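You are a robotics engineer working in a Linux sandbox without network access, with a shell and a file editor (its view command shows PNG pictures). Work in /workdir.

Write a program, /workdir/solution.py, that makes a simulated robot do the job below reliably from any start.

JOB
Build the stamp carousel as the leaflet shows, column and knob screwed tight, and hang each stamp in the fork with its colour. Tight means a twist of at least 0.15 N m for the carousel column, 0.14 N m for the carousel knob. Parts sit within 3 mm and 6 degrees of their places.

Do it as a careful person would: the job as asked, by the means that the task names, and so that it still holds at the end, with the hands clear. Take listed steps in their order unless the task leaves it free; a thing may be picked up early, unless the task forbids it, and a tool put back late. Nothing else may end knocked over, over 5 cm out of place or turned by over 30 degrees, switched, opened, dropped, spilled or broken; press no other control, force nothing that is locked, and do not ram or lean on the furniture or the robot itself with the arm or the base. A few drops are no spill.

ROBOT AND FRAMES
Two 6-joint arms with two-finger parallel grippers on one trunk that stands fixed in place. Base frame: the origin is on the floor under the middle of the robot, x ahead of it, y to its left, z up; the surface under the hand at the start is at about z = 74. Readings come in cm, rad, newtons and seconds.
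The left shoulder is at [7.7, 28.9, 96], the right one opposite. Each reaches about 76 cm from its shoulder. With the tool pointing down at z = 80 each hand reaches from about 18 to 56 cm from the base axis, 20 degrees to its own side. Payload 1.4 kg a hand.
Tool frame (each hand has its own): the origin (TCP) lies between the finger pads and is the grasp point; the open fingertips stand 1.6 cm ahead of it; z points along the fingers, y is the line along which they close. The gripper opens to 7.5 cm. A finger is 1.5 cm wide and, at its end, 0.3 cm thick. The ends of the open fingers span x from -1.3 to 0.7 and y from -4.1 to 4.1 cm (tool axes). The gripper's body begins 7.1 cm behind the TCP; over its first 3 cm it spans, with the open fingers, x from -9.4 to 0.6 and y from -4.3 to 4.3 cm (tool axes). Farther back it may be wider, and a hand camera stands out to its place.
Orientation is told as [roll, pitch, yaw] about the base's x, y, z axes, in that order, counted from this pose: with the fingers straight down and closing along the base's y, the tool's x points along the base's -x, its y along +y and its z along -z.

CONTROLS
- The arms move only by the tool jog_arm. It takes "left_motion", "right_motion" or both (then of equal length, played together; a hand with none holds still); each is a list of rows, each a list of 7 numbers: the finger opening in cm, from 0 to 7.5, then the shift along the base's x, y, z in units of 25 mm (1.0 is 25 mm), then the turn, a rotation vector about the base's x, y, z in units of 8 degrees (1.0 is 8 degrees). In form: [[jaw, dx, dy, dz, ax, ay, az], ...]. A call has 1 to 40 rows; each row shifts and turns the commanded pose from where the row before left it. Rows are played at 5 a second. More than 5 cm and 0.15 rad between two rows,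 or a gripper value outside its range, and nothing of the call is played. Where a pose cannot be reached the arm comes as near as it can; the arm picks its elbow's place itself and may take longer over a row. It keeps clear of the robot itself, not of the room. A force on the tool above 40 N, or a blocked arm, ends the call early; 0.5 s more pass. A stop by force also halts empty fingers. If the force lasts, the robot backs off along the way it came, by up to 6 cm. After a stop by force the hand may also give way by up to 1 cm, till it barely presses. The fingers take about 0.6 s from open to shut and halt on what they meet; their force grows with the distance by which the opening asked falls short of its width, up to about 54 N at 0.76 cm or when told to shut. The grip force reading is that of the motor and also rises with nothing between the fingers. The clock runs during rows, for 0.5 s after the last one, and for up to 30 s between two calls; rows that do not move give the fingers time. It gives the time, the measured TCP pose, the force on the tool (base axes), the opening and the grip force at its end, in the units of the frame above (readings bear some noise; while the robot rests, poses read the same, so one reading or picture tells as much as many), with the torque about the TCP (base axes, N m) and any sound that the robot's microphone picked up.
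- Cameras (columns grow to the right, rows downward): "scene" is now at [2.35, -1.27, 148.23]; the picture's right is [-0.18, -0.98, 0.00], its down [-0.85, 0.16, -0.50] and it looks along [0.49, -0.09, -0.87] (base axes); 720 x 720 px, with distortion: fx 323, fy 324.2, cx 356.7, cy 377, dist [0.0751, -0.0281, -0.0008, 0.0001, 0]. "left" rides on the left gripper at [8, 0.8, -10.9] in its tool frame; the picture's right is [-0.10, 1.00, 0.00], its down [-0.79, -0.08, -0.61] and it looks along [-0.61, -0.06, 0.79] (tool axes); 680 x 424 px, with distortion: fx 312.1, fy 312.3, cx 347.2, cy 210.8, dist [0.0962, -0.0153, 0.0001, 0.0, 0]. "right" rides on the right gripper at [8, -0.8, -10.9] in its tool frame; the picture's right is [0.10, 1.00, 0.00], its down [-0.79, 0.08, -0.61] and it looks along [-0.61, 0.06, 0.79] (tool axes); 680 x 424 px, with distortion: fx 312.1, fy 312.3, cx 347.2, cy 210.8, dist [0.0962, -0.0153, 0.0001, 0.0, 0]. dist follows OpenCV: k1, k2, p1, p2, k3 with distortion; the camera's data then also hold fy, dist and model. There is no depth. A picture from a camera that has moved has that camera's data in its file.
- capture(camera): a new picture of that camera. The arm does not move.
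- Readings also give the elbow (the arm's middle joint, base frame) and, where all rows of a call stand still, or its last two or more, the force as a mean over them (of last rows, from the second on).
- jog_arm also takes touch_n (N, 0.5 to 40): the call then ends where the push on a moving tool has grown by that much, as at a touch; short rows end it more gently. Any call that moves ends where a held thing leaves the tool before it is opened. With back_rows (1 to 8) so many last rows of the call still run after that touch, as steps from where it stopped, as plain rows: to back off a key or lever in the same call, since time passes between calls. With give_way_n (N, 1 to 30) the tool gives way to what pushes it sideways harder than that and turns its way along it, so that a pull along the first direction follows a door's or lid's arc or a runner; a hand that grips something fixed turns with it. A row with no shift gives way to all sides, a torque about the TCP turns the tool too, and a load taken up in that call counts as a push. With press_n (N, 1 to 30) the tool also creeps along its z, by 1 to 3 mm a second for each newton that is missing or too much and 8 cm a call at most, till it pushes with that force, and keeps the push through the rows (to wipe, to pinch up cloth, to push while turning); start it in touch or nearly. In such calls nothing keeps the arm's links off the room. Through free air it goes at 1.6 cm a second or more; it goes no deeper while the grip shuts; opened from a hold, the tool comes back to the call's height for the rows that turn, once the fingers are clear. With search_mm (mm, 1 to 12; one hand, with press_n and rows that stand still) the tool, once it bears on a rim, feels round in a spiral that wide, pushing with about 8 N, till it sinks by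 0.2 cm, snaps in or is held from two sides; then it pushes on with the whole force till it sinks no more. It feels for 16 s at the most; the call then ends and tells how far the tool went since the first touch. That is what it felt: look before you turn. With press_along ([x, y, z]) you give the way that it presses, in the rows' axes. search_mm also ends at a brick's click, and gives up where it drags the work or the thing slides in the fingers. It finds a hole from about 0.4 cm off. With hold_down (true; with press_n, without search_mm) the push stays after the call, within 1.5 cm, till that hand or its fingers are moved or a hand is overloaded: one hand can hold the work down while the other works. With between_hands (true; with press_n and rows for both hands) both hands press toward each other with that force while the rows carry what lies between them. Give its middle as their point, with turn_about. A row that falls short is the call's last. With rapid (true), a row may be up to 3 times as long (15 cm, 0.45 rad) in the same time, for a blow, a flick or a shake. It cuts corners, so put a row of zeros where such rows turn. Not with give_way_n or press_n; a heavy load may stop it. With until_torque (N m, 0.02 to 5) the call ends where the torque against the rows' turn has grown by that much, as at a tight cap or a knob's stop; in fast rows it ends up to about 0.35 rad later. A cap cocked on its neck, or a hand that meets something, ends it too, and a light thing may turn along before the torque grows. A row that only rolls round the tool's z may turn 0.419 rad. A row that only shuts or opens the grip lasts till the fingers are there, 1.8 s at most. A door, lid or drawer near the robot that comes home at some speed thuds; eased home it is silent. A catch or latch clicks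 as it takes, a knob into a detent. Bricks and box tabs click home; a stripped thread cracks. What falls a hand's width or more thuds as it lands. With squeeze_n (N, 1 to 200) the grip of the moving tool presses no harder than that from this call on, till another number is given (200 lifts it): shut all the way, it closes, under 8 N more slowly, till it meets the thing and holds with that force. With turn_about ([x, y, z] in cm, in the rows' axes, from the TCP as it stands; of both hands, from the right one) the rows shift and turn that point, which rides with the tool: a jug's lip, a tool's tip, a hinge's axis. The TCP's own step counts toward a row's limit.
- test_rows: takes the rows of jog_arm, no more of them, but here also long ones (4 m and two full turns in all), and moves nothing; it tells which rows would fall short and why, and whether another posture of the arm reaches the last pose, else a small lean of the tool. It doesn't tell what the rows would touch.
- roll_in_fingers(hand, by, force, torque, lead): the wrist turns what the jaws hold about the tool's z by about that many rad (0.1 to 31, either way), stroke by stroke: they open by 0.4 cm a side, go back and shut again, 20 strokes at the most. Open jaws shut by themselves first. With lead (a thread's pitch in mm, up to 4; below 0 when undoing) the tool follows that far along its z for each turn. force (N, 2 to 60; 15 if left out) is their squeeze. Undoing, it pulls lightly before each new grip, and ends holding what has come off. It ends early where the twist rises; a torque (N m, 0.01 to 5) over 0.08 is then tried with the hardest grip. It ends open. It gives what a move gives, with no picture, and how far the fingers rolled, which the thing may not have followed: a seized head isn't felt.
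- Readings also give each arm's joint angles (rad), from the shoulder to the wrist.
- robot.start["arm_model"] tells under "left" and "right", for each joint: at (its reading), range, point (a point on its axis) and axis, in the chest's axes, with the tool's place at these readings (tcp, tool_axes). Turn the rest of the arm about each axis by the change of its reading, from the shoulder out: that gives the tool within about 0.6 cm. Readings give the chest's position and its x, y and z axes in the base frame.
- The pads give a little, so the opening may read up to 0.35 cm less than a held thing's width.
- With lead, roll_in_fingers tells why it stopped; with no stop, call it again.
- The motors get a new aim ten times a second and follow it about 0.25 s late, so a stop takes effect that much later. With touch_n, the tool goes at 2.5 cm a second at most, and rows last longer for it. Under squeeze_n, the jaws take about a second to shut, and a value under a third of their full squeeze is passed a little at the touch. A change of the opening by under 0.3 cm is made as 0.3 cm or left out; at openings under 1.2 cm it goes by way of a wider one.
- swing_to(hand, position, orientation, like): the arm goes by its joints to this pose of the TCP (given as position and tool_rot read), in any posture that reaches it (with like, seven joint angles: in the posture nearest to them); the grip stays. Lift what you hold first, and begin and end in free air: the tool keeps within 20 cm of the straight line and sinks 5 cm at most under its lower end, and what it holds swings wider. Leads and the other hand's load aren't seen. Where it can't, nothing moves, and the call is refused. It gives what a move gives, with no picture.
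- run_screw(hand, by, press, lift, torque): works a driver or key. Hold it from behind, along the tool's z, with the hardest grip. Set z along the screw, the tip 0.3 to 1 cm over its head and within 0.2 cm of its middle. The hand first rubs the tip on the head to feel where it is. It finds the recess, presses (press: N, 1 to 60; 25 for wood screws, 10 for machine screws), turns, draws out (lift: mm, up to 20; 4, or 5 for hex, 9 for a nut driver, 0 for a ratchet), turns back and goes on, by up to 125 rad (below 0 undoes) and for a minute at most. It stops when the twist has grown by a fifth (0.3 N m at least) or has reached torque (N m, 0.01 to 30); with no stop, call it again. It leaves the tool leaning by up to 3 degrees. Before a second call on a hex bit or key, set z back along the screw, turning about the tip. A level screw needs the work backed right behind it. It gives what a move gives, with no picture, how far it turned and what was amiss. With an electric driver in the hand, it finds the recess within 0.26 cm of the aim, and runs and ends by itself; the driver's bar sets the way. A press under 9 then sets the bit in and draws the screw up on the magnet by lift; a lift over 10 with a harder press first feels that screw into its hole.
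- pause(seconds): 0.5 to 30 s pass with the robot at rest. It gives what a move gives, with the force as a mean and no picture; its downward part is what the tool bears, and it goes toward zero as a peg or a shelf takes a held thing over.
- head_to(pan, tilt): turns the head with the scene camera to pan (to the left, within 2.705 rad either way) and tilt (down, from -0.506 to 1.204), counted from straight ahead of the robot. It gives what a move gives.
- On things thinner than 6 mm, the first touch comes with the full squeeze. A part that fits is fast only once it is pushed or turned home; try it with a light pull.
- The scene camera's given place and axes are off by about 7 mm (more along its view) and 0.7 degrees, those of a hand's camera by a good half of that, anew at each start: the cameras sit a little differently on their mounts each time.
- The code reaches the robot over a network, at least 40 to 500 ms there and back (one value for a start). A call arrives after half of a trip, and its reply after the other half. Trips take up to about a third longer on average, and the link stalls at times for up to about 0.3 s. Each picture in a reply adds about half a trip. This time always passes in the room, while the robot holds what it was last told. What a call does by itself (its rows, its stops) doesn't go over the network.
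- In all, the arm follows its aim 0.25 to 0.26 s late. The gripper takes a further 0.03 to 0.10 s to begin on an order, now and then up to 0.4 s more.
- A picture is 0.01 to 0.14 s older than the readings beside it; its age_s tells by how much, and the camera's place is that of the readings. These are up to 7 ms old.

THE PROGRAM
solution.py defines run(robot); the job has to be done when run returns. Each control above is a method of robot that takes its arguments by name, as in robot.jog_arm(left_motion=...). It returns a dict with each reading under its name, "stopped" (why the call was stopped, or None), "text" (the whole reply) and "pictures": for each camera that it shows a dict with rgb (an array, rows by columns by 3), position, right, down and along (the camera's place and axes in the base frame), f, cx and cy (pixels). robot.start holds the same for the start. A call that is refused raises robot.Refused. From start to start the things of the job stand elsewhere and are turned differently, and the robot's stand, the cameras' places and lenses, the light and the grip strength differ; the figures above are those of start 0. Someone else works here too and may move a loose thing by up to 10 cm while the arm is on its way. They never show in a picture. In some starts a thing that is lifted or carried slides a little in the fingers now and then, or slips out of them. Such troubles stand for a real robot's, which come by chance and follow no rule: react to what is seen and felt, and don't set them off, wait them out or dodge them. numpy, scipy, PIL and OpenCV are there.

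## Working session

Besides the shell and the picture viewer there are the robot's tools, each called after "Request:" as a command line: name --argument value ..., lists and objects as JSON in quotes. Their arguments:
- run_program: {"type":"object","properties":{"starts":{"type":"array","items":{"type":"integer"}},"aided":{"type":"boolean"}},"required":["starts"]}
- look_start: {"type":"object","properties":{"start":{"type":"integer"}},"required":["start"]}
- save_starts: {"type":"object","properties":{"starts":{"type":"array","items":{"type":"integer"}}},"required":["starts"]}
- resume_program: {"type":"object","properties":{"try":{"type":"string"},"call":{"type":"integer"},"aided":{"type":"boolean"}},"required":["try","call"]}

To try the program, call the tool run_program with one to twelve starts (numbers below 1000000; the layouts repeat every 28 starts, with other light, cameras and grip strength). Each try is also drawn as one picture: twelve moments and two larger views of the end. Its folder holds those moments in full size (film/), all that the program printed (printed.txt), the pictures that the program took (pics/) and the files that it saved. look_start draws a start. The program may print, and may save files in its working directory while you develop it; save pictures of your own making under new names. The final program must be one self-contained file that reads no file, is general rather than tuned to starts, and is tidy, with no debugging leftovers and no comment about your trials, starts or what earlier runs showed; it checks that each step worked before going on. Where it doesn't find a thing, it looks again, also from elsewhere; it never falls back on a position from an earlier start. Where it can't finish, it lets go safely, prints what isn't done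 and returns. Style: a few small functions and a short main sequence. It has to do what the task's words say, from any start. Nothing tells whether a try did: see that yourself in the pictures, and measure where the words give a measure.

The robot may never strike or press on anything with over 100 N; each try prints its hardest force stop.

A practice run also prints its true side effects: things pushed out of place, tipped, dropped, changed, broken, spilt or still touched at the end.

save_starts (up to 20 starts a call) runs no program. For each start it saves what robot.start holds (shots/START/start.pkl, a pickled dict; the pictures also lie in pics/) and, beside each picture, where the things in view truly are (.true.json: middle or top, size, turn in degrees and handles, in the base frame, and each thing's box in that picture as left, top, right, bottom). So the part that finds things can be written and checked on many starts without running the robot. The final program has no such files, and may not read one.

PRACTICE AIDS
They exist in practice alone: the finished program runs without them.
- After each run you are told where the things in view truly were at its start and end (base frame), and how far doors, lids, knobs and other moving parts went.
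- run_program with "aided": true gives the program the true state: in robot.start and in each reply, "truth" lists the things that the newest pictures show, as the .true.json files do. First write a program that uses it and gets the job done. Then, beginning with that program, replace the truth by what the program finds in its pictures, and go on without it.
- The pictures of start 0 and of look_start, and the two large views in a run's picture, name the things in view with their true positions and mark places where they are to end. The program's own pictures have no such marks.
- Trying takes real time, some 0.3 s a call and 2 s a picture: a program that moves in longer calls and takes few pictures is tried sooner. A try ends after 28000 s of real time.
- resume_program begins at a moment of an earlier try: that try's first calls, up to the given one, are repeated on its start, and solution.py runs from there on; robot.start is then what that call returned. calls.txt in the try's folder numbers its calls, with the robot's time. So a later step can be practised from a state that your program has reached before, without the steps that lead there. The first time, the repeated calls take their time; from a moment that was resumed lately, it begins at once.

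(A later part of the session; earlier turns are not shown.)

```bash
cd /workdir && cat src/a_geo.py
```

```text
"""Builds the stamp carousel and hangs each stamp in the fork of its colour.

One Kalman filter holds the errors of both arms, of the three cameras and of every thing's pose.
It is fed by fitting the things' outlines to the pictures; all moves are planned on what it holds.
Lengths are in cm, angles in rad, and a pose is a 4 x 4 matrix or a stack of them.
"""
from collections import namedtuple
from contextlib import suppress
from functools import cached_property, lru_cache

import cv2
import numpy as np
from numpy.linalg import inv, norm
from scipy.spatial import ConvexHull, cKDTree
from scipy.spatial.transform import Rotation

X, Y, Z = 0, 1, 2
EYE = np.eye(4)
UP = np.array([0., 0., 1.])
TABLE = 74.0
RANDOM = np.random.default_rng(0)


# ---------------------------------------------------------------- geometry

def shift(x=0., y=0., z=0.):
    offset = np.stack(np.broadcast_arrays(x, y, z), -1)
    pose = np.tile(EYE, offset.shape[:-1] + (1, 1))
    pose[..., :3, 3] = offset
    return pose


def turn(axis, angle):
    pose = np.tile(EYE, np.shape(angle) + (1, 1))
    i, j = (axis + 1) % 3, (axis + 2) % 3
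    pose[..., i, i] = pose[..., j, j] = np.cos(angle)
    pose[..., j, i] = np.sin(angle)
    pose[..., i, j] = -np.sin(angle)
    return pose


def twist(step):
    """The pose that a shift and a rotation vector, six numbers in all, stand for."""
    pose = shift(*step[..., :3].T)
    pose[..., :3, :3] = Rotation.from_rotvec(step[..., 3:]).as_matrix()
    return pose


def untwist(pose):
    return np.concatenate([pose[..., :3, 3], Rotation.from_matrix(pose[..., :3, :3]).as_rotvec()], -1)


def adjoint(pose):
    """Carries a small twist from the frame of the pose to the base frame."""
    matrix = np.kron(np.eye(2), pose[:3, :3])
    matrix[:3, 3:] = np.cross(pose[:3, 3], pose[:3, :3].T).T
    return matrix


def apply(pose, points):
    return np.asarray(points, float) @ np.swapaxes(pose[..., :3, :3], -1, -2) + pose[..., None, :3, 3]


def unit(vectors):
    return vectors / np.maximum(norm(vectors, axis=-1, keepdims=True), 1e-9)


def circle(count):
    return np.arange(count) * 2 * np.pi / count


def tilt(pose):
    return np.arccos(np.clip(pose[..., Z, Z], -1, 1))


def upright(pose):
    """The turn about z that comes nearest to the pose."""
    return turn(Z, np.arctan2(pose[Y, X], pose[X, X]))


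def grid(*axes):
    return np.stack(np.meshgrid(*axes, indexing="ij"), -1).reshape(-1, len(axes)).astype(float)


# ---------------------------------------------------------------- shapes

class Shape:
    """Edges to look for in pictures, and convex solids that hide things and must not be hit."""

    def __init__(self):
        self.edges = np.zeros((0, 4, 3))  # point, tangent and the normals of the two faces that meet there
        self.solids = []
        self.skin = np.zeros((0, 3))

    def edge(self, points, tangents, one, other, crease=False):
        """An edge shows where just one of its faces does; a crease shows with its second face."""
        self.edges = np.vstack([self.edges, np.stack(
            np.broadcast_arrays(points, tangents, -other if crease else one, other), 1)])

    def line(self, corners, one=UP, other=-UP, step=0.25):
        corners = np.array(corners, float)
        for a, b in zip(corners, corners[1:]):
            count = int(np.clip(round(norm(b - a) / step), 1, 40))
            self.edge(a + (b - a) * (np.arange(count)[:, None] + 0.5) / count, unit(b - a), one, other)
        return self

    def solid(self, corners, step=0.4):
        hull = ConvexHull(corners)
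        middle = corners.mean(0)
        radius = norm(corners - middle, axis=1).max()
        self.solids.append((np.unique(hull.equations.round(5), axis=0), middle, radius))
        shares = np.linspace(0, 1, int(3 * radius / step) + 2)
        a, b = grid(shares, shares).T
        points = (np.c_[a * b, a * (1 - b), 1 - a] @ corners[hull.simplices]).reshape(-1, 3)
        points = np.vstack([corners, points])
        self.skin = np.vstack([self.skin, points[np.unique((points / step).round(), axis=0, return_index=True)[1]]])
        return self

    def lathe(self, profile, creases=(), at=(0, 0, 0)):
        """A body of revolution, from its (radius, height) profile."""
        def swept(pair, angles):
            return np.c_[pair[0] * np.cos(angles), pair[0] * np.sin(angles), pair[1] + 0 * angles]

        profile = np.array(profile, float)
        slopes = unit(np.diff(profile, axis=0))
        normals = slopes[:, ::-1] * [1, -1]
        for i in range(1, len(profile) - 1):
            ring = circle(int(8 + 22 * profile[i, 0]))
            self.edge(at + swept(profile[i], ring), swept([1, 0], ring + np.pi / 2),
                      swept(normals[i - 1], ring), swept(normals[i], ring), i in creases)
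        ring = circle(40)
        for low, high, slope, normal in zip(profile, profile[1:], slopes, normals):
            if slope[1] > 0:
                count = round(norm(high - low) / 0.25)
                for k in range(count):
                    self.edge(swept(low + (high - low) * (k + 0.5) / count, ring), swept(slope, ring),
                              swept(normal, ring - ring[1] / 2), swept(normal, ring + ring[1] / 2))
                self.solid(np.vstack([swept(low, ring[::2]), swept(high, ring[::2])]))
        return self

    def block(self, half_x, half_y, height, step=0.25):
        corners = np.array([[1, 1, 0], [-1, 1, 0], [-1, -1, 0], [1, -1, 0]]) * [half_x, half_y, 0]
        for a, b in zip(corners, np.roll(corners, -1, 0)):
            side = np.cross(unit(b - a), UP)
            self.line([a, b], side, -UP, step)
            self.line([a + UP * height, b + UP * height], side, UP, step)
            self.line([a, a + UP * height], side, unit(a - b), step)
        return self.solid(np.vstack([corners, corners + UP * height]), 1.6 * step)

    @cached_property
    def ball(self):
        middle = (self.skin.min(0) + self.skin.max(0)) / 2
        return middle, norm(self.skin - middle, axis=1).max()

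    def hides(self, eye, points, grow):
        """Which of the points lie behind the shape, seen from the eye."""
        def near(middle, radius):
            return np.flatnonzero(norm(middle - eye) ** 2 - (rays @ (middle - eye)) ** 2 < (radius + abs(grow)) ** 2)

        hidden = np.zeros(len(points), bool)
        rays = unit(points - eye)
        for planes, middle, radius in self.solids if len(near(*self.ball)) else ():
            which = near(middle, radius)
            there = points[which] @ planes[:, :3].T + planes[:, 3] - grow
            here = eye @ planes[:, :3].T + planes[:, 3] - grow
            crossing = there / np.where(there == here, 1e-9, there - here)
            hidden[which] |= (np.where(there > here, crossing, 0).max(1, initial=0)
                              < np.where(there < here, crossing, 1).min(1, initial=1))
        return hidden


# Colours as shares of the table's; the first eight in their order round the wheel.
COLOURS = {"red": (.76, .25, .27), "orange": (.97, .54, .28), "yellow": (.94, .83, .27), "green": (.30, .59, .33),
           "teal": (.24, .62, .64), "blue": (.27, .39, .75), "purple": (.51, .32, .69), "pink": (.95, .51, .74),
           "black": (.29, .30, .31), "white": (.90, .93, .97), "steel": (.58, .53, .48),
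           "brass": (.70, .55, .22), "shadow": (.20, .13, .04), "wood": (.80, .63, .43), "table": (.9, .9, .9)}
STAMP_COLOURS = list(COLOURS)[:8]
BOARD = (9.0, 38.0, 0.6)  # half depth, half width, height
BOSS, STUD = 2.2, 3.4  # heights on the foot
SHOULDER, SPINDLE, COLUMN = 8.0, 12.7, 13.6  # heights on the column
COLLAR, PLATE, HUB, KNOB = 1.2, 0.31, 2.2, 2.08
CHIN = 4.65  # a stamp hangs by the underside of its head, this far over its sole
DOT, FORK, MOUTH = 4.3, 6.55, 8.33  # radii on the wheel
SIDES = turn(Z, -circle(4)) @ shift(1.4, 0, 1.05)  # the sides of a stamp's block, each facing along its x
LABEL = grid([0], np.linspace(-.8, .8, 5), (-.25, 0, .25))  # spots on a side that its label would cover

# paint: spots with their radii and colours; rests: the poses in which it can lie; width: its width where it is
# gripped; floor: how far down on it the fingertips go; weight: in newtons; base: what it goes on; place: where on that.
Kind = namedtuple("Kind", "shape paint rests width floor weight base place", defaults=(None,) * 5)


def lying(height, lean=np.pi / 2):
    return turn(Z, circle(24)) @ shift(z=height) @ turn(Y, lean)


def wheel_shape():
    shape = Shape().lathe([(0, PLATE), (1.29, PLATE), (1.29, HUB), (.58, HUB), (0, HUB)], (2, 3))
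    prong = np.array([[5.9, .53, PLATE], [7.68, .53, PLATE], [MOUTH, 1.03, PLATE]])
    tooth = np.vstack([prong, apply(turn(Z, np.pi / 4), prong[::-1] * [1, -1, 1])])
    for fork in turn(Z, circle(8)):
        shape.lathe([(1, PLATE), (.8, PLATE), (0, PLATE)], (1,), fork[:3, X] * DOT)
        shape.line(apply(fork, np.vstack([prong[0] * [1, -1, 1], tooth])))
        shape.solid(apply(fork, np.vstack([tooth, tooth * [1, 1, 0]])))
    return shape.solid(apply(turn(Z, circle(16)), [[5.9, 0, 0], [5.9, 0, PLATE]]).reshape(-1, 3))


def leaflet_shape():
    sheet = shift(z=.5) @ turn(Y, .543)
    shape = Shape().solid(apply(sheet, grid((0, .4), (-21, 21), (0, 30.4))), 1.2)
    shape.line(apply(sheet, [(0, 21, 12), (0, 21, 30.4), (0, -21, 30.4), (0, -21, 12)]), step=1)
    for height in (9.4, 17.9):
        shape.line(apply(sheet, [(0, 20, height), (0, -20, height)]), step=2)
    return shape


def catalogue():
    board = Shape().block(*BOARD, .5).solid(grid((-1, 1), (16, 18), (.6, 2.4)))  # with the wheel's peg
    foot = Shape().lathe([(0, 0), (6.18, 0), (6.18, .81), (1.6, 1.6), (1.4, BOSS), (.39, BOSS), (.39, STUD), (0, STUD)])
    column = Shape().lathe([(0, 0), (1.24, 0), (1.24, SHOULDER - .1), (1.14, SHOULDER), (.5, SHOULDER),
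                            (.5, SPINDLE - .1), (.39, SPINDLE), (.39, COLUMN - .1), (.3, COLUMN), (0, COLUMN)], (3, 6, 8))
    collar = Shape().lathe([(0, 0), (1.06, 0), (1.06, COLLAR), (.56, COLLAR), (0, COLLAR)], (2, 3))
    knob = Shape().lathe([(0, 0), (1.46, 0), (1.46, 1.69), (1.03, KNOB), (0, KNOB)], (2,))
    stamp = Shape().block(1.37, 1.37, 1.78).lathe([(0, 1.78), (.78, 1.78), (.45, 2.45), (.45, CHIN), (1.12, CHIN),
                                                   (1.14, 5.63), (.91, 6.19), (0, 6.4)])
    dots = [((DOT * np.cos(a), DOT * np.sin(a), PLATE), .3, colour) for a, colour in zip(circle(8), STAMP_COLOURS)]
    kinds = {
        "board": Kind(board, [((0, 0, .6), (6, 35, 0), "wood")], [EYE]),
        "leaflet": Kind(leaflet_shape(), [((11.2, 15.3, 19.1), 1, "black")], turn(Z, np.arange(-.24, .25, .06))),
        "foot": Kind(foot, [((0, 0, 1), 3, "black")], [EYE], .78, BOSS + .15, 9.5),
        "wheel": Kind(wheel_shape(), [((0, 0, PLATE), 2.4, "white")] + dots, turn(Z, circle(40)),
                      2.58, .6, 1.7, "column", shift(z=SHOULDER + COLLAR))}
    for colour, fork in zip(STAMP_COLOURS, turn(Z, circle(8))):
        kinds[colour + " stamp"] = Kind(stamp, [((0, 0, 5.4), .4, colour)], [*turn(Z, circle(24)[:6]), *lying(1.49, 1.64)],
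                                        2.28, CHIN, .25, "wheel", fork @ shift(FORK, 0, PLATE - CHIN))
    kinds["knob"] = Kind(knob, [((0, 0, 1), .7, "black")], [EYE, shift(z=KNOB) @ turn(Y, np.pi), *lying(1.46)],
                         2.92, .3, .25, "column", shift(z=SPINDLE))
    kinds["column"] = Kind(column, [((0, 0, 7.2), .8, "steel")], [EYE, *lying(1.24)], 2.48, 6.3, 3.3, "foot", shift(z=BOSS))
    for name, height in (("first collar", SHOULDER), ("second collar", SHOULDER + COLLAR + HUB)):
        kinds[name] = Kind(collar, [((0, 0, .8), .65, "brass"), ((0, 0, COLLAR), .1, "shadow")], [EYE, *lying(1.06)],
                           2.12, .2, .25, "column", shift(z=height))
    return kinds


@lru_cache(maxsize=None)
def hand_shape(gap):
    """Fingers, gripper body and camera in the tool frame, with the fingers' outline as that camera sees it."""
    outline = [[(.52, 0, 1.56), (-.11, 0, 1.56)], [(-.62, 0, 1.4), (-1.77, 0, .1), (-3.27, 0, -2.3)],
               [(.62, .263, 1.5), (.81, .442, -.4)], [(.81, .588, -1.3), (.81, 1.757, -4.1)]]
    cuts = [grid((back, .62), (0, thick), (z,))
            for z, back, thick in ((1.6, -.5, .3), (-1, -2.6, .65), (-4.8, -5.5, 2.25), (-7.1, -9.4, 2.25))]
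    shape = Shape()
    for finger in (np.diag([1, side, 1, 1]) @ shift(y=gap / 2) for side in (1, -1)):
        for corners in outline:
            shape.line(apply(finger, corners), step=0.1)
        for a, b, step in zip(cuts, cuts[1:], (.6, 1.2, 2)):
            shape.solid(apply(finger, np.vstack([a, b])), step)
    shape.solid(grid((-9.4, .6), (-4.8, 4.8), (-6.2, -10.1)), 2)
    shape.solid(grid((-7.8, -1), (-3.4, 3.4), (-10.1, -19)), 2.5)
    shape.solid(grid((-1, 7), (-1.3, 1.3), (-11.3, -12.8)), 1.5)
    return shape.solid(grid((7, 10.5), (-2.1, 2.1), (-10.1, -13.6)), 1.5)


def link_shapes():
    """Generous hulls of upper arm, forearm and wrist, each in the frame of its joint."""
    cube = grid(*[(-1, 1)] * 3)
    ends = [[(0, 0, 0), (0, 0, 26.4)], [(0, 0, 0), (6, 0, 6), (24.5, 0, 6)], [(0, 0, 0), (7.4, 0, 0), (7.4, 0, 5)]]
    return [None] + [Shape().solid(np.vstack([4 * cube + end for end in link]), 3.5) for link in ends] + [None, None]
```

```bash
cd /workdir && cat src/b_see.py
```

```text
# ---------------------------------------------------------------- what is known

SURE = 0.7  # a credit that mere shadows and look-alikes don't reach


class Belief:
    """The joint covariance of the errors of all nodes."""

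    def __init__(self):
        self.nodes = []
        self.cov = np.zeros((0, 0))

    def enrol(self, node):
        self.nodes.append(node)
        self.cov = np.pad(self.cov, (0, 6))
        return slice(len(self.cov) - 6, len(self.cov))

    def sensitivity(self, node, camera):
        """How the errors move the node against the camera, as a twist in the node's frame."""
        return adjoint(inv(node.pose)) @ (node.jacobian() - camera.jacobian())

    def update(self, node, camera, fit):
        """Takes in the fit, going over it again since large errors do not add up linearly."""
        slope = self.sensitivity(node, camera)
        doubt = slope @ self.cov @ slope.T
        seen = inv(camera.pose) @ fit.pose
        gain = self.cov @ slope.T @ inv(doubt + 1e-10 * np.eye(6))
        for _ in range(2):
            change = twist((gain @ untwist(inv(node.pose) @ camera.pose @ seen)).reshape(-1, 6))
            for other, step in zip(self.nodes, change):
                other.error = other.error @ step
        self.cov -= self.cov @ slope.T @ fit.weight @ slope @ self.cov
        self.cov = (self.cov + self.cov.T) / 2


class Node:
    """A frame that hangs on its parent with an uncertain error; the room itself is None."""
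    name, pivot = None, (0, 0, 0)

    def __init__(self, belief, parent=None, given=EYE, spread=(0,) * 6, shape=None):
        self.belief, self.slot = belief, belief.enrol(self)
        self.parent, self.given, self.error, self.shape = parent, given, EYE, shape
        self.loosen(spread)

    @property
    def local(self):
        return self.given @ self.error

    @property
    def pose(self):
        return self.parent.pose @ self.local if self.parent else self.local

    def rides_on(self, node):
        return self is node or bool(self.parent and self.parent.rides_on(node))

    def jacobian(self):
        matrix = self.parent.jacobian() if self.parent else np.zeros((6, len(self.belief.cov)))
        matrix[:, self.slot] = adjoint(self.pose)
        return matrix

    def doubt(self, local, spread):
        """The covariance for a spread that is given along the parent's axes and about the pivot."""
        carry = adjoint(shift(*self.pivot)) @ np.kron(np.eye(2), local[:3, :3].T)
        return carry @ np.diag(np.square(spread)) @ carry.T

    def loosen(self, spread, keep=1.0):
        """Adds doubt, and keeps only a share of what was learnt."""
        cov = self.belief.cov
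        cov[self.slot] *= keep
        cov[:, self.slot] *= keep
        cov[self.slot, self.slot] += self.doubt(self.given, spread)
        self.error = twist(keep * untwist(self.error))

    def put(self, parent, pose, spread):
        self.parent, self.given = parent, inv(parent.pose) @ pose if parent else pose
        self.loosen(spread, keep=0)


class Thing(Node):
    """A thing of the room; it has no shape till it has been found."""

    def __init__(self, belief, name, kind):
        super().__init__(belief)
        self.name, self.kind, self.pivot = name, kind, kind.paint[0][0]
        self.credit = self.record = 0.  # how well the last clear view bore it out, and the best one
        self.shown = 0.  # the share of its outline that the last picture should show
        self.handled = False
        self.signs = np.zeros(4)  # how much speaks for a label on each of its sides

    @cached_property
    def base(self):
        return next(node for node in self.belief.nodes if node.name == self.kind.base)

    @property
    def home(self):
        return self.base.pose @ self.kind.place

    @property
    def held(self):
        return bool(self.parent) and not isinstance(self.parent, Thing)

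    @property
    def certain(self):
        return self.record > SURE and self.credit > 0.25

    @property
    def label_odds(self):
        return np.exp(2 * self.signs) / np.exp(2 * self.signs).sum()

    def forget(self):
        self.shape, self.parent, self.credit = None, None, 0.


# ---------------------------------------------------------------- pictures

Fit = namedtuple("Fit", "quality shown pose weight")
PLAIN = ("steel", "white")  # these look like the table, and show by their edges
GLOSSY = ("brass", "shadow")
SPOTS = grid((-1, 0, 1), (-1, 0, 1), [0])
GOOD, FAIR = 0.55, 0.44  # the least quality of a fit that finds a thing, and of one that confirms it
UNSEEN = Fit(0, 0, None, None)


def colour_distance(seen, name):
    """How unlike the named colour the seen ones are; lacquer looks the deeper the less sheen lies on it."""
    ratios = [np.log((seen + .08) / (np.float32(COLOURS[name]) + .08 - sheen))
              for sheen in ((0, .1, .2) if name in STAMP_COLOURS else (0,))]
    return np.min([norm(ratio - 0.7 * ratio.mean(-1, keepdims=True), axis=-1) for ratio in ratios], axis=0)


def plainness(eyes):
    """From 0 to 1, how plainly a side of a stamp shows to cameras at these places in its frame."""
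    return (78 * eyes[..., X] / (eyes ** 2).sum(-1) - .4).clip(0, 1)


def direction(normals):
    return np.round(np.arctan2(normals[:, 1], normals[:, 0]) * 8 / np.pi).astype(int) % 8


class Picture:
    def __init__(self, data, camera):
        self.camera = camera
        self.rgb = data["rgb"].astype(np.float32) / 255
        self.light = cv2.GaussianBlur(self.rgb ** np.float32(2.2), (0, 0), 0.7)
        self.focal, self.centre = np.array([data["f"], data["fy"]]), np.array([data["cx"], data["cy"]])
        self.lens = np.array(data["dist"], float)
        self.size = np.array(self.rgb.shape[1::-1])

    def project(self, pose, points):
        ahead = apply(inv(self.camera.pose) @ pose, points)
        flat = ahead[..., :2] / np.maximum(ahead[..., 2:], 1e-3)
        r2 = np.minimum((flat ** 2).sum(-1, keepdims=True), 3)
        skew = self.lens[[3, 2]]
        bent = flat * (1 + self.lens[0] * r2 + self.lens[1] * r2 ** 2 + 2 * (flat.clip(-2, 2) @ skew)[..., None])
        return (bent + r2 * skew) * self.focal + self.centre

    def inside(self, pixels):
        return ((pixels > 3) & (pixels < self.size - 4)).all(-1)

    @staticmethod
    def sample(image, pixels):
        return cv2.remap(image, pixels.astype(np.float32), None, cv2.INTER_CUBIC, borderMode=cv2.BORDER_REPLICATE)

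    def in_view(self, node, pose, points):
        """Which points of a node at this pose are neither out of the picture nor behind something else."""
        shown = self.inside(self.project(pose, points))
        camera = self.camera.pose
        for other in self.camera.belief.nodes:
            if other.shape and other is not node and other.name != "board" and shown.any():
                back = inv(other.pose)
                eye = apply(back @ camera, [[0, 0, 2.5 if other is self.camera.parent else 0]])[0]
                shown &= ~other.shape.hides(eye, apply(back @ pose, points), 0 if isinstance(other, Thing) else .2)
        return shown

    def silhouette(self, shape, pose):
        eye = (inv(pose) @ self.camera.pose)[:3, 3]
        faces = np.einsum("nij,nj->ni", shape.edges[:, 2:], eye - shape.edges[:, 0]) > 0
        edges = shape.edges[faces[:, 0] != faces[:, 1]]
        own_hand = self.camera.parent and shape is self.camera.parent.shape
        return edges if own_hand else edges[~shape.hides(eye, edges[:, 0], -0.02)]

    def outline(self, node, shape, pose):
        """The edges that show at this pose, and their share of the whole silhouette."""
        edges = self.silhouette(shape, pose)
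        shown = self.in_view(node, pose, edges[:, 0])
        return edges[shown], shown.sum() / max(1, len(shown))

    def pixels(self, edges, pose):
        """Where the edges lie in the picture, and their normals there."""
        pixels = self.project(pose, edges[:, 0])
        return pixels, unit(self.project(pose, edges[:, 0] + 0.01 * edges[:, 1]) - pixels)[:, ::-1] * [1, -1]

    def linearise(self, edges, pose, step):
        """Pixels and normals of the edges, and how the pixels move with the step."""
        pixels, normals = self.pixels(edges, pose @ twist(step))
        return pixels, normals, (self.project(pose @ twist(step + 1e-4 * np.eye(6)), edges[:, 0]) - pixels) / 1e-4

    @cached_property
    def edge_maps(self):
        """Edge strength in eight directions, spread out widely, a little and not at all."""
        smooth = cv2.GaussianBlur(self.rgb, (0, 0), 0.8)
        dx, dy = cv2.Sobel(smooth, -1, 1, 0), cv2.Sobel(smooth, -1, 0, 1)
        strength = np.array([norm(dx * np.cos(a) + dy * np.sin(a), axis=2) for a in np.float32(circle(16)[:8])])
        clear = (strength - np.roll(strength, 4, 0)).clip(0) / (strength + 0.2)
        return [np.array([cv2.blur(cv2.dilate(layer, np.ones((k, k))), (k, k)) for layer in clear]) for k in (5, 3, 1)]

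    def scan(self, pixels, normals, slopes, doubt):
        """The step within the doubt that lays an outline best on the picture's edges, by a narrowing random search."""
        root = np.linalg.cholesky(doubt)
        moves = root.T @ slopes.reshape(6, -1)
        sizes, axes = np.linalg.eigh(moves @ moves.T / len(pixels))
        sizes = np.sqrt(sizes.clip(1e-9))
        if sizes.max() < 0.8:
            return np.zeros(6)
        some = RANDOM.permutation(len(pixels))[:90]
        moves = np.einsum("ij,jnk->ink", (root @ axes).T, slopes[:, some])
        tries = 1.3 * RANDOM.normal(size=(int(np.clip(4 * np.prod(1 + sizes), 150, 6000)), 6))
        for maps, reach in zip(self.edge_maps[:1] + self.edge_maps, (2.5, 1.5, .8, 0)):
            score = self.lookup(maps, direction(normals[some]), pixels[some] + np.tensordot(tries, moves, 1))
            best = tries[np.argsort(0.003 * (tries ** 2).sum(1) - score)[:12]]
            tries = np.vstack([best, best.repeat(15, 0) + RANDOM.normal(size=(180, 6)) * np.minimum(reach / sizes, .6)])
        return root @ axes @ best[0]

    def snap(self, pixels, normals, span):
        """How far along each normal the nearest strong edge lies, and how clear it is."""
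        offsets = np.arange(-span - 1, span + 1.01, 0.5)
        line = pixels[:, None] + normals[:, None] * offsets[:, None]
        light = sum(self.sample(self.light, line + side * normals[:, None, ::-1] * [1, -1]) for side in (-1, 0, 1)) / 3
        level = (light[:, 4:] + light[:, :-4]).mean(2).clip(1e-3) / 2
        tint = light.mean(1, keepdims=True).clip(.005)
        rise = norm((light[:, 2:] - light[:, :-2]) * (tint.mean(2, keepdims=True) / tint) ** 0.545, axis=2)
        before, here, after = rise[:, :-2], rise[:, 1:-1], rise[:, 2:]
        strength = np.where((here > before) & (here >= after), 32 * here * level ** -0.545, 0)
        peak = np.arange(len(pixels)), (strength * np.exp(-(offsets[2:-2] / span) ** 2)).argmax(1)
        fine = offsets[2:-2] + (0.25 * (before - after) / np.minimum(before - 2 * here + after, -1e-9)).clip(-.5, .5)
        return fine[peak], ((strength[peak] - 1.5) / 5).clip(0, 1)

    def fit(self, node, shape, pose, doubt):
        """Lays the shape's outline on the picture near the pose; the quality is the share that finds an edge."""
        edges, shown = self.outline(node, shape, pose)
        if len(edges) < 20 or shown < (0.1 if node.parent else 0.25):
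            return UNSEEN
        sight = (inv(pose) @ self.camera.pose)[:3, 3] - edges[:, 0].mean(0)
        extent = norm(edges[:, 0].std(0))
        about = adjoint(shift(*edges[:, 0].mean(0)))
        flaws = np.diag(np.repeat([0.005 + 0.003 * extent + 0.0005 * norm(sight), 0.002 + 0.02 / extent], 3) ** 2)
        flaws[:3, :3] += np.outer(sight, sight) * (0.001 + 0.025 / extent) ** 2
        true_doubt, doubt = doubt, doubt + about @ flaws @ about.T
        blur = np.hypot(0.8, 0.05 * self.focal[0] / norm(sight))
        step = self.scan(*self.linearise(edges, pose, np.zeros(6)), doubt)
        edges, shown = self.outline(node, shape, pose @ twist(step))
        if len(edges) < 20:
            return UNSEEN
        for span in (3, 3, 2, 2, 2):
            pixels, normals, slopes = self.linearise(edges, pose, step)
            slope = (slopes * normals).sum(2)
            miss, clear = self.snap(pixels, normals, round(span * blur))
            trust = clear / (1 + (2.5 * miss / span / blur) ** 2) ** 2 / (0.7 * blur) ** 2
            information = slope * trust @ slope.T
            damping = inv(np.eye(6) + information @ doubt)
            pull = damping @ slope @ (trust * (miss + step @ slope))
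            step = doubt @ pull
        quality = np.mean((clear > 0.2) & (abs(miss) < blur)) - 0.01 * max(0, step @ pull - 16)
        if isinstance(node, Thing) and not node.held and quality > FAIR:
            quality -= self.off_colour(node, pose @ twist(step))
        return Fit(quality, shown, pose @ twist(true_doubt @ pull), damping @ information)

    @cached_property
    def white(self):
        """The table's colour, which is the commonest among those with much blue in them."""
        pixels = self.project(EYE, grid(np.arange(21, 70), np.arange(-45, 45), [TABLE]))
        colours = self.sample(self.rgb, np.vstack([pixels[self.inside(pixels)], self.centre])[None])[0]
        return np.median(colours[colours[:, 2] >= np.percentile(colours[:, 2], 70)], axis=0).clip(0.05)

    def likeness(self, colour):
        """Where the picture has this colour."""
        if colour in PLAIN:
            return self.edge_maps[1].max(0).clip(.2, .6) - .2
        own, table, wood = (np.exp(-(colour_distance(self.rgb / self.white, name) / .25) ** 2)
                            for name in (colour, "table", "wood"))
        return own / (own + table + wood + 0.2)

    def lookup(self, maps, layers, pixels):
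        at = pixels.round().astype(int).clip(0, self.size - 1)
        return maps[layers, at[..., 1], at[..., 0]].mean(-1)

    def promise(self, thing, pose, moves, alike):
        """How much speaks for the thing at the pose, moved in the picture by each of the moves."""
        edges = self.silhouette(thing.kind.shape, pose)
        if len(edges) < 20:
            return np.zeros(len(moves))
        pixels, normals = self.pixels(edges[::1 + len(edges) // 60], pose)
        point, radius, _ = thing.kind.paint[0]
        within = self.project(pose, point + radius * SPOTS)
        beyond = np.vstack([pixels + 4 * unit(pixels - pixels.mean(0)), 1.9 * pixels - 0.9 * pixels.mean(0)])[::3]
        return (self.lookup(self.edge_maps[0], direction(normals), pixels + moves[:, None])
                + 0.7 * self.lookup(alike[None], 0, within + moves[:, None])
                - self.lookup(alike[None], 0, beyond + moves[:, None]))

    def off_colour(self, thing, pose):
        """How much the colours speak against the thing being at this pose."""
        eye, misses = (inv(pose) @ self.camera.pose)[:3, 3], []
        for point, radius, colour in thing.kind.paint:
            spots = point + radius * SPOTS
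            before = spots + 1.8 * unit(eye - spots)
            spots = spots[self.in_view(thing, pose, before) & ~thing.kind.shape.hides(eye, before, 0)]
            if len(spots) and colour != "steel":
                seen = self.sample(self.rgb, self.project(pose, spots)[None])[0].clip(0) / self.white
                own = colour_distance(seen, colour)
                rivals = STAMP_COLOURS if colour in STAMP_COLOURS else [colour]
                nearest = np.min([colour_distance(seen, rival) for rival in rivals], axis=0)
                misses.append(np.percentile((own - (.55 if colour in GLOSSY else .25)).clip(0) + 2 * (own - nearest), 35))
        return np.mean(misses or 0)

    def label_sign(self, stamp, side):
        """Above zero if this side of the stamp shows its pale label, below zero if it shows wood."""
        spots = LABEL[self.in_view(stamp, side, LABEL)]
        if len(spots) < 5:
            return 0.
        red, _, blue = (self.sample(self.rgb, self.project(side, spots)[None])[0].clip(0) / self.white + .03).T
        pallor = np.clip(20 * (.33 - np.median(np.log(red / blue))), -4, 4)
        return pallor * plainness((inv(side) @ self.camera.pose)[:3, 3]) * len(spots) / len(LABEL)
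```

```bash
cd /workdir && cat src/c_arm.py src/d_bench.py
```

```text
# ---------------------------------------------------------------- arms

JOINT_AXES = (Z, Y, Y, Y, Z, X)
JOINT_PLACES = [EYE, shift(2), shift(z=26.4), shift(24.5, 0, 6), shift(7.4), EYE]
JOINT_RANGE = np.array([[-1.9, -1.5, -1.0, -1.535, -1.535, -2.059], [1.9, 2.05, 1.45, 1.535, 1.535, 2.059]])
STRETCHED = -0.7  # with the elbow much straighter than this, the arm shakes
FLANGE = turn(Y, np.pi / 2) @ shift(4.4, 0, 16.63)
MASSES = {1: (1.5, (0, 0, 13.2)), 2: (1.0, (12.2, 0, 3)), 3: (.45, (3.7, 0, 3)), 4: (.4, (2, 0, 0)), 5: (.7, (8, 0, -1))}
STIFFNESS = np.array([80, 80, 80, 10, 10, 10])  # N m per rad
DOWN = turn(Y, np.pi)  # the tool with its fingers straight down
SLACK = np.array([.05, .05, .05, .002, .002, .002])  # what the arm's model leaves unexplained
BIAS = np.radians([0, .2, .2, .1, 0, 0])  # how far the joints rest from their aims
WIDE, SHUT = 7.5, 0.3  # finger gaps


class Setback(Exception):
    """A step has not worked."""


def chain(base, q, errors=(EYE,) * 6):
    frames = [base]
    for i, axis in enumerate(JOINT_AXES):
        frames.append(frames[-1] @ JOINT_PLACES[i] @ turn(axis, q[..., i]) @ errors[i])
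    return frames[1:]


def joints_for(pose):
    """The joint angles of an ideal arm for a tool pose in its base's frame; NaN beyond its reach."""
    wrist = pose @ inv(FLANGE)
    x, y, z = (wrist[..., i, 3] for i in range(3))
    azimuth = np.arctan2(y, x)
    wrist = turn(Z, -azimuth) @ wrist
    pitch = np.arctan2(-wrist[..., Z, X], wrist[..., X, X])
    wrist = turn(Y, -pitch) @ wrist
    out, up = np.hypot(x, y) - 2 - 7.4 * np.cos(pitch), z + 7.4 * np.sin(pitch)
    upper, fore = 26.4, np.hypot(24.5, 6)
    cosine = (out ** 2 + up ** 2 - upper ** 2 - fore ** 2) / (2 * upper * fore)
    bend = np.arccos(np.where(abs(cosine) < 1, cosine, np.nan))
    shoulder = np.arctan2(out, up) - np.arctan2(fore * np.sin(bend), upper + fore * cosine)
    elbow = bend + np.arctan2(6, 24.5) - np.pi / 2
    return np.stack([azimuth, shoulder, elbow, pitch - shoulder - elbow, np.arctan2(wrist[..., Y, X], wrist[..., X, X]),
                     np.arctan2(wrist[..., Z, Y], wrist[..., Z, Z])], -1)


def reachable(q):
    if not np.isfinite(q).all():
        raise Setback("it is out of reach")
    return q


def weight_torques(q, masses=MASSES):
    frames = chain(EYE, q)
    torques = np.zeros(q.shape)
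    for link, (mass, centre) in masses.items():
        for i in range(1, link + 1):
            lever = apply(frames[link], [centre])[..., 0, :] - frames[i][..., :3, 3]
            torques[..., i] -= 0.0981 * mass * (np.cross(lever, UP) * frames[i][..., :3, JOINT_AXES[i]]).sum(-1)
    return torques


def load_torques(q, load):
    return weight_torques(q, {5: (load / 9.81, FLANGE[:3, 3])})


def droop(q):
    """What play and sag add to the wrist's angles behind the motors."""
    torques = weight_torques(q) * [0, 0, 0, 1, 1, 0]
    return np.radians(0.2 * np.tanh(torques / 0.15) + 0.19 * torques)


def friction(q, load):
    """How far each joint trails its aim while it moves."""
    torques = abs(weight_torques(q) + load_torques(q, load))
    return np.radians([.62, .8, .6, 1.1, 1, .82] + torques * [0, .1, .09, .2, .2, 0])


def camera_pose(data):
    pose = shift(*data["position"])
    pose[:3, :3] = np.transpose([data["right"], data["down"], data["along"]])
    return twist(untwist(pose))


class Arm:
    def __init__(self, robot, belief, side):
        self.robot, self.side, self.sign = robot, side, 1 if side == "left" else -1
        self.base = Node(belief, None, shift(6, 30 * self.sign, 96), (1, 1, .8, .004, .012, .007))
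        self.links = []
        for axis, spread, shape in zip(JOINT_AXES, (.001, .008, .008, .05, .05, .05), link_shapes()):
            self.links.append(Node(belief, (self.links or [self.base])[-1], EYE, np.eye(6)[3 + axis] * spread, shape))
        self.tool = Node(belief, self.links[-1], FLANGE, SLACK)
        self.q = np.zeros(6)
        self.aim = self.read(robot.start)
        mount = inv(self.aim) @ camera_pose(robot.start["pictures"][side])
        self.camera = Node(belief, self.tool, mount, (.35, .25, .42, .004, .004, .004))
        self.jaw = WIDE
        self.load = 0.  # the newtons that the tool bears up; below zero it presses down

    def read(self, reply):
        self.gap = reply[self.side + "_finger_gap"]
        self.torque = reply[self.side + "_wrist_torque"][Z]
        self.tool.shape = hand_shape(round(self.gap, 1))
        roll, pitch, yaw = reply[self.side + "_tool_rot"]
        pose = shift(*reply[self.side + "_position"]) @ turn(Z, yaw) @ turn(Y, pitch) @ turn(X, roll) @ DOWN
        self.take_pose(pose)
        return pose

    def take_pose(self, pose):
        q = joints_for(inv(self.base.given) @ pose)
        if np.isfinite(q).all():
            keep = np.exp(-0.02 - 2 * norm(q - self.q))
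            self.q = q
            self.tool.loosen(SLACK * np.sqrt(1 - keep ** 2), keep)
            self.base.loosen(SLACK * np.sqrt(1 - keep ** 2) / 3)
            for link, place, axis, angle in zip(self.links, JOINT_PLACES, JOINT_AXES, q + droop(q)):
                link.given = place @ turn(axis, angle)

    def frames(self, q):
        """Where the six links and, last, the tool truly are at these joint readings."""
        frames = chain(self.base.pose, q + droop(q), [link.error for link in self.links])
        return frames + [frames[-1] @ self.tool.local]

    def solve(self, pose, margin=-0.15):
        """The joint readings that truly bring the tool to the pose; NaN where there are none."""
        q = joints_for(inv(self.base.pose) @ pose @ inv(self.tool.error))
        q = q - droop(q) - [untwist(link.error)[3 + axis] for link, axis in zip(self.links, JOINT_AXES)]
        within = ((q > JOINT_RANGE[0] + margin) & (q < JOINT_RANGE[1] - margin)).all(-1, keepdims=True)
        return np.where(within, q, np.nan)

    def play(self, poses, **options):
        """Sends the aim through the poses."""
        rows = []
        for pose in poses:
            step = np.r_[(pose - self.aim)[:3, 3] / 2.5, untwist(pose @ inv(self.aim))[3:] / np.radians(8)]
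            parts = 1 + int(max(norm(step[:3]) / 1.95, norm(step[3:]) / 1.06))
            rows += [[float(self.jaw), *(step / parts).tolist()]] * parts
            self.aim = pose
        for first in range(0, len(rows), 40):
            reply = self.robot.jog_arm(**{self.side + "_motion": rows[first:first + 40]}, **options)
            pose = self.read(reply)
            if reply["stopped"] or "out of reach" in reply["text"]:
                self.aim = pose
                raise Setback(reply["stopped"] or "the arm can't get there")

    def realign(self):
        """Tells the robot the aim outright, since rows only shift it and stops and loads displace it."""
        angles = Rotation.from_matrix((self.aim @ DOWN)[:3, :3]).as_euler("xyz")
        self.read(self.robot.swing_to(hand=self.side, position=self.aim[:3, 3].tolist(), orientation=angles.tolist()))

    def steer(self, path):
        aims = np.clip(path - BIAS - load_torques(path, self.load) / STIFFNESS, *JOINT_RANGE)
        self.play(chain(self.base.given, aims)[-1] @ FLANGE)

    def drive(self, path, pace=4.0):
        """Follows the joint path at up to pace cm a row, leading each joint by its friction."""
        path = np.vstack([self.q, reachable(path)])
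        tool = self.frames(path)[-1]
        steps = untwist(inv(tool[:-1]) @ tool[1:])
        effort = np.r_[0, np.cumsum(np.maximum(norm(steps[:, :3], axis=1) / pace, norm(steps[:, 3:], axis=1) / .135))]
        count = np.arange(int(effort[-1]) + 3) + 1
        ramp = np.r_[0, np.cumsum(np.minimum(np.minimum(1.5 * count, count[::-1] ** 1.6 / 2), 3))]
        path = np.transpose([np.interp(ramp / ramp[-1] * effort[-1], effort, joint) for joint in path.T])
        lead = np.tanh(np.diff(path, axis=0) / 1e-4) * friction(path[1:], self.load)
        self.steer(np.vstack([path[1:] + lead, path[-1] + lead[-1], path[-1]]))

    def straight(self, *poses, pace=1.5):
        path = [a @ twist(np.linspace(0, untwist(inv(a) @ b), 7)[1:]) for a, b in zip((self.tool.pose,) + poses, poses)]
        self.drive(self.solve(np.vstack(path)), pace)

    def settle(self, pose, tolerance):
        """Leans on each joint's friction, a little more each time, till the tool rests at the pose."""
        q, lead = reachable(self.solve(pose)), np.zeros(6)
        drag = friction(q, self.load)
        for attempt in range(10):
            near = norm((self.tool.pose - pose)[:3, 3] * [1, 1, .6]) < tolerance * max(1, attempt / 3)
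            if near and not lead.any():
                break
            miss = (q - self.q) * (abs(q - self.q) > .0025)
            lead = np.select([near, miss * lead > 0, miss == 0], [0, lead + 1.2 * miss, .8 * lead],
                             .75 * np.sign(miss) * drag)
            self.steer((q + lead.clip(-2 * drag, 2 * drag))[None])

    def bear(self, load):
        """Stays where it is, with no other force on the tool than this load."""
        self.load = load
        self.steer(self.q[None])

    def grip(self, opening, squeeze=200):
        self.jaw = opening
        self.play([self.aim] * 2, squeeze_n=squeeze)

    def posture(self, x, y, z, yaw, pitch):
        """Joint readings for a tool pose that is given as for the left arm."""
        return self.solve(shift(x, y * self.sign, z) @ turn(Z, np.radians(yaw) * self.sign)
                          @ turn(Y, -np.radians(pitch)) @ DOWN)


# ---------------------------------------------------------------- keeping clear

HIT = 1000.0
# How far the shoulder leans back and the elbow folds on the way.
DETOURS = [(0, 0), (.12, 0), (.25, 0), (.4, 0), (.1, -.2), (.2, -.35), (.5, .4), (.8, .5)]


def off_robot(points):
    """How far the points are from the robot's trunk, shoulders and mast."""
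    x, y, z = points[..., X], abs(points[..., Y]), points[..., Z]
    return np.min([np.maximum(x - 16.5, z - 90), np.maximum(np.hypot(x - 6, y - 30) - 6.5, z - 102),
                   np.hypot(x + 3, y) - 4.5], axis=0)


class Surroundings:
    """Tells how near an arm and its load come to everything else.

    With an opening it looks ahead to a grasp: the hand is then that wide open and the other arm out of the way.
    Spare is the share of its margins that it insists on.
    """

    def __init__(self, arm, opening=None, spare=1.):
        self.arm, self.spare = arm, spare
        nodes = [node for node in arm.base.belief.nodes if node.shape and (isinstance(node, Thing) or not opening)]
        self.others = cKDTree(np.vstack([apply(node.pose, node.shape.skin) for node in nodes
                                         if not node.rides_on(arm.base)]))
        self.parts = [node for node in nodes if isinstance(node, Thing) and node.kind.width]
        self.hand = hand_shape(round(opening, 1)).skin if opening else arm.tool.shape.skin
        self.margins = np.r_[np.full(sum(len(link.shape.skin) for link in arm.links[2:4]), 2.),
                             0.25 + 0.08 * norm(self.hand, axis=1)]
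        for node in nodes:
            if isinstance(node, Thing) and node.rides_on(arm.tool) and not opening:
                load = apply(inv(arm.tool.pose) @ node.pose, node.shape.skin[::1 + len(node.shape.skin) // 400])
                self.hand, self.margins = np.vstack([self.hand, load]), np.r_[self.margins, np.full(len(load), .5)]

    def crowding(self, q, berth, lift=0.):
        """A cost for each set of joint readings: HIT or more for a collision, less for coming within the berth."""
        frames = self.arm.frames(q)
        points = np.concatenate([apply(frames[i], self.arm.links[i].shape.skin) for i in (2, 3)]
                                + [apply(frames[-1], self.hand)], axis=1) + lift * UP
        room = np.min([self.others.query(points, distance_upper_bound=2 + berth)[0], points[..., Z] - TABLE,
                       off_robot(points) - 1], axis=0)
        return ((1 - (room - self.margins) / berth).clip(0) ** 2 + HIT * (room < self.spare * self.margins)).sum(1)

    def rate(self, poses):
        """A cost for each tool pose, from its crowding and the arm's posture."""
        q = self.arm.solve(poses, 0.15 * self.spare - 0.08)
        able = np.isfinite(q[..., 0])
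        cost = np.full(able.shape, np.inf)
        if able.any():
            q = q[able]
            cost[able] = (0.3 * self.crowding(q, 1.0, 0.5) + 0.4 * (q[:, 4:] ** 2).sum(1)
                          + 500 * (STRETCHED - q[:, 2]).clip(0) ** 2
                          + 3 * np.exp(-np.minimum(q - JOINT_RANGE[0], JOINT_RANGE[1] - q) / 0.2).sum(1))
        return np.where(cost < 0.3 * HIT, cost, np.inf)

    def hidden(self, thing, point, poses):
        """Whether other parts hide a point of the thing from the hand's camera, for each tool pose."""
        eyes = (poses @ self.arm.camera.local)[..., :3, 3]
        hidden = np.zeros(eyes.shape[:-1], bool)
        for part in self.parts:
            if part is not thing:
                ends = apply(inv(part.pose), np.vstack([point, eyes.reshape(-1, 3)]))
                hidden |= part.shape.hides(ends[0], ends[1:], .7).reshape(hidden.shape)
        return hidden

    def route(self, goal):
        """A joint path to the goal, by way of two points that a random search moves clear of everything."""
        def weigh(vias):
            stops = np.vstack([self.arm.q, vias, goal])
            lengths = norm(np.diff(stops, axis=0) * [40, 35, 25, 18, 15, 8], axis=1)
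            path = np.vstack([np.linspace(a, b, int(length / 1.5) + 2)[1:]
                              for a, b, length in zip(stops, stops[1:], lengths)])
            crowding = self.crowding(path, 2.5)
            return lengths.sum() + crowding.sum(), crowding, vias, path

        ends = np.array([self.arm.q, goal])
        inside = JOINT_RANGE * 0.96
        inside[:, 0], inside[0, 2] = np.sort(ends[:, 0]) + [-.3, .3], min(STRETCHED, *ends[:, 2])
        best = min((weigh(np.clip(ends + np.array([0, -back, fold, back - fold, 0, 0]), *inside))
                    for back, fold in DETOURS), key=lambda w: w[0])
        for attempt in range(200):
            clear = best[1].max() < max(best[1][0], best[1][-1]) + HIT / 2
            if clear and (attempt > 25 or best[1].sum() < 3 * (1 + best[1][0] + best[1][-1]) < HIT):
                return best[3]
            other = weigh(np.clip(best[2] + RANDOM.normal(size=(2, 6)) * RANDOM.choice([.04, .1, .25]), *inside))
            best = min(best, other, key=lambda w: w[0])
        raise Setback("no clear way")


def travel(arm, goal):
    """Takes the arm to these joint readings; tells whether it had to move."""
    if norm(reachable(goal) - arm.q) < 0.04:
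        return False
    arm.drive(Surroundings(arm).route(goal))
    return True


# ---------------------------------------------------------------- finding things

LOOKOUTS = [(27, 36, 97, -15, 0), (40, 25, 97, 3, 13), (36, 8, 96, -15, 10), (27, 22, 92, -50, -5), (38, 44, 94, 10, 0)]
LOOSE = (.2, .2, .5, .04, .04, .1)  # the spread of a part that has been left on its base unfinished


def credit(thing, fit):
    """How well the fit bears the thing out: a half-hidden outline counts less, and so does an unlikely fall."""
    fallen = fit.pose is not None and tilt(fit.pose) > 0.6
    topples = thing.handled or "stamp" in thing.name
    return fit.quality - 0.4 * max(0, 0.85 - fit.shown) - fallen * (0.04 if topples else 0.22)


class Bench:
    """The robot, and what it knows of the things on the table."""

    def __init__(self, robot):
        self.robot, self.belief = robot, Belief()
        self.left, self.right = self.arms = [Arm(robot, self.belief, side) for side in ("left", "right")]
        self.head = Node(self.belief, spread=(.45, .45, .7, .009, .009, .009))
        self.things = {name: Thing(self.belief, name, kind) for name, kind in catalogue().items()}
        self.stamps = [self.things[STAMP_COLOURS[i] + " stamp"] for i in (0, 4, 1, 5, 2, 6, 3, 7)]  # in pairs that balance
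        self.ghosts = []  # things with the places where a close look has not found them

    def capture(self, arm):
        """A picture from the arm's camera, or with no arm from the head's."""
        name = arm.side if arm else "scene"
        data = self.robot.capture(camera=name)["pictures"][name]
        if arm:
            arm.take_pose(camera_pose(data) @ inv(arm.camera.given))
        else:
            self.head.given = camera_pose(data)
        return Picture(data, arm.camera if arm else self.head)

    def track(self, node, picture):
        """Looks for the node where it should be and learns from it; gives the fit."""
        slope = self.belief.sensitivity(node, picture.camera)
        fit = picture.fit(node, node.shape, node.pose, slope @ self.belief.cov @ slope.T)
        if fit.quality > FAIR:
            self.belief.update(node, picture.camera, fit)
            if node in self.stamps:
                signs = np.array([picture.label_sign(node, side) for side in node.pose @ SIDES])
                node.signs = np.where(abs(signs) > .9 * abs(node.signs), signs, node.signs)
        return fit

    def on_board(self, points):
        """How far the points lie within the board's edge."""
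        board = self.things["board"]
        return (BOARD[:2] - abs(apply(inv(board.pose), points)[:, :2])).min(1) - (0 if board.shape else np.inf)

    def ground(self, thing, pose):
        """The height at which the thing would rest there, and the spread of its pose."""
        if not thing.kind.width:
            return TABLE, [1.5, 2, .02, .002, .001, .05]
        if thing.name == "wheel":  # it may sit on its peg
            return TABLE + 1, [.6, .6, .5, .04, .04, .08]
        inward = self.on_board([pose[:3, 3]])[0]
        reach = norm(apply(pose, thing.kind.shape.skin)[:, :2] - pose[:2, 3], axis=1).max()
        if -reach - 0.5 < inward < 0.6:
            return TABLE + .4, [.5, .5, .25, .35 / reach, .35 / reach, .13]
        return TABLE + BOARD[Z] * (inward > 0), [.4, .4, *([.02, .003, .003] if tilt(pose) < 1 else [.08, .04, .04]), .13]

    def guesses(self, thing, picture, rests):
        """The most promising poses for the thing from all over the table, each with its parent and spread."""
        def laid(rest, point, height):
            pivot = apply(rest, [thing.pivot])[0]
            return shift(*(eye + (point - eye) * (height + pivot[Z] - eye[Z]) / (point[Z] - eye[Z]) - pivot)) @ rest

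        eye = picture.camera.pose[:3, 3]
        alike = picture.likeness(thing.kind.paint[0][2])
        step = 0.25 if thing.kind.shape.ball[1] < 8 else 0.5
        points = grid(np.arange(19, 76 if thing.kind.width else 90, step), np.arange(-57, 57, step),
                      [TABLE + .3 + apply(rests[0], [thing.pivot])[0, Z]])
        pixels = picture.project(EYE, points)
        points = points[(picture.lookup(cv2.dilate(alike, np.ones((15, 15)))[None], 0, pixels[:, None]) > 0.25)
                        & picture.inside(pixels) | (thing.name == "board")]
        points = points[picture.in_view(thing, EYE, points) & (unit(eye - points)[:, Z] > 0.4 * bool(thing.kind.width))]
        tiles = points[:, :2] // 7 @ [100, 1]
        ranked = []
        for tile in (points[tiles == number] for number in np.unique(tiles)):
            moves = picture.project(EYE, tile) - picture.project(EYE, [tile.mean(0)])
            scores = np.array([picture.promise(thing, laid(rest, tile.mean(0), TABLE + .3), moves, alike) for rest in rests])
            ranked.append((scores.max(), [(rests[i], tile[scores[i].argmax()]) for i in np.argsort(-scores.max(1))]))
        ranked.sort(key=lambda entry: -entry[0])
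        least = 0.45 if thing.kind.paint[0][2] in PLAIN else 0.65
        for score, choices in ranked[:5]:
            for rest, point in (3 * choices)[:16 if thing.name == "wheel" else 3] if score > max(least, 0.8 * ranked[0][0]) else ():
                height, spread = self.ground(thing, laid(rest, point, TABLE + .3))
                yield None, laid(rest, point, height), spread

    def homes(self, thing):
        """The poses on the carousel at which the thing may have been left, each with its parent and spread."""
        return [(thing.base, thing.home @ rest, LOOSE) for rest in thing.kind.rests
                if thing.handled and thing.kind.base and tilt(rest) < 1]

    def ruled_out(self, thing, pose, claim):
        """Whether the thing is known to be elsewhere, or the place is another part's or has twice proved empty."""
        pivot = apply(pose, [thing.pivot])
        if thing.certain and norm(apply(thing.pose, [thing.pivot]) - pivot) > 4:
            return True
        for other in self.things.values():
            if other.shape and other.kind.width and other is not thing:
                gap = norm(apply(other.pose, other.shape.skin) - pivot, axis=1).min()
                if other.kind.paint == thing.kind.paint and gap < .8 or other.credit > claim + 0.1 and gap < 1:
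                    return True
        return claim < SURE and sum(ghost is thing and norm(place - pivot) < 1.5 for ghost, place in self.ghosts) > 1

    def search(self, thing, picture):
        """Looks for the thing all over the picture; tells whether it fits somewhere better than where it was."""
        best, found = max(thing.credit + 0.04, GOOD), None
        groups = [[rest for rest in thing.kind.rests if (tilt(rest) < 1) == standing] for standing in (True, False)]
        for guesses in [self.homes(thing)] + [self.guesses(thing, picture, rests) for rests in groups if rests]:
            for parent, pose, spread in guesses if best < 0.76 else ():
                fit = picture.fit(thing, thing.kind.shape, pose, thing.doubt(pose, spread))
                claim = credit(thing, fit) + 0.1 * bool(parent)
                if claim > best and (parent or not self.ruled_out(thing, fit.pose, claim)):
                    best, found = claim, (parent, fit.pose, spread)
        if found:
            same_sides = norm(((found[1] @ SIDES)[:, None] - thing.pose @ SIDES)[..., 3], axis=2) < .9 * bool(thing.shape)
            thing.shape, thing.credit, thing.record, thing.signs = thing.kind.shape, best, best, same_sides @ thing.signs
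            thing.put(*found)
            self.track(thing, picture)
        return bool(found)

    def refind(self, thing, arm, poses, spread, least=GOOD):
        """Looks for a held or mounted thing that has slid or turned to one of the poses."""
        picture, back = self.capture(arm), inv(thing.parent.pose)
        fits = (picture.fit(thing, thing.shape, pose, thing.doubt(back @ pose, spread)) for pose in poses)
        fit = max((fit for fit in fits if fit.shown > .3), key=lambda fit: fit.quality, default=UNSEEN)
        if fit.quality > least:
            thing.put(thing.parent, fit.pose, spread)
            self.track(thing, picture)

    def look(self, arm, wanted=()):
        """Takes a picture and learns from all it shows; gives the things that it confirms."""
        picture = self.capture(arm)
        eye = picture.camera.pose[:3, 3]
        seen, missed = set(), set()
        for thing in sorted((thing for thing in self.things.values() if thing.shape),
                            key=lambda thing: (not thing.kind.width, norm(thing.pose[:3, 3] - eye) / thing.shape.skin[:, X].max())):
            fit = self.track(thing, picture)
            thing.shown = fit.shown
            if fit.quality > FAIR:
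                seen.add(thing)
            if fit.shown > 0.6:
                thing.credit = credit(thing, fit)
                thing.record = max(thing.record, thing.credit)
                if thing not in seen and thing.kind.width:
                    missed.add(thing)
        for thing in self.things.values():
            if (thing in missed or thing in wanted and thing.credit < 0.75) and not thing.parent:
                if self.search(thing, picture):
                    seen.add(thing)
        return seen

    def other(self, arm):
        return self.right if arm is self.left else self.left

    def loads(self):
        return [(arm, thing) for arm in self.arms for thing in self.things.values() if thing.parent is arm.tool]

    def free_spot(self, thing, centre, distance):
        """A level place with room around it, about so far from the centre."""
        clutter = np.vstack([apply(other.pose, other.shape.skin) for other in self.things.values()
                             if other.shape and other is not thing])
        spots = grid(np.arange(29, 60), np.arange(-42, 43), [TABLE])
        inward, size = self.on_board(spots), thing.kind.shape.ball[1]
        clear = cKDTree(clutter[clutter[:, Z] > TABLE + 1]).query(spots + 7 * UP)[0]
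        cost = (abs(norm(spots[:, :2] - centre, axis=1) - distance) + 0.3 * (10 + size / 2 - clear).clip(0) ** 2
                + 4 * (size + 2.5 - abs(inward)).clip(0) ** 2)
        return shift(*spots[cost.argmin()] + UP * BOARD[Z] * (inward[cost.argmin()] > 0))

    def hunt(self, thing):
        """Looks for the thing from one place after the other."""
        for lookout in LOOKOUTS:
            for arm in self.arms:
                self.park(self.other(arm))
                travel(arm, arm.posture(*lookout))
                for eye in (None, arm):
                    if thing in self.look(eye, [thing]):
                        return
        raise Setback("it is nowhere to be seen")

    def park(self, arm):
        if travel(arm, arm.posture(*LOOKOUTS[0])):
            with suppress(self.robot.Refused):
                arm.realign()

    def survey(self):
        """Finds everything with the head's camera and calibrates both arms on it."""
        self.robot.head_to(pan=0, tilt=1.05)
        for arm in self.arms:
            self.park(arm)
        self.look(None, self.things.values())
        for arm in self.arms:
            travel(arm, arm.posture(*LOOKOUTS[1]))
            self.track(arm.tool, self.capture(arm))
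            self.look(arm, [thing for thing in self.things.values() if thing.kind.width or not thing.shape])
```

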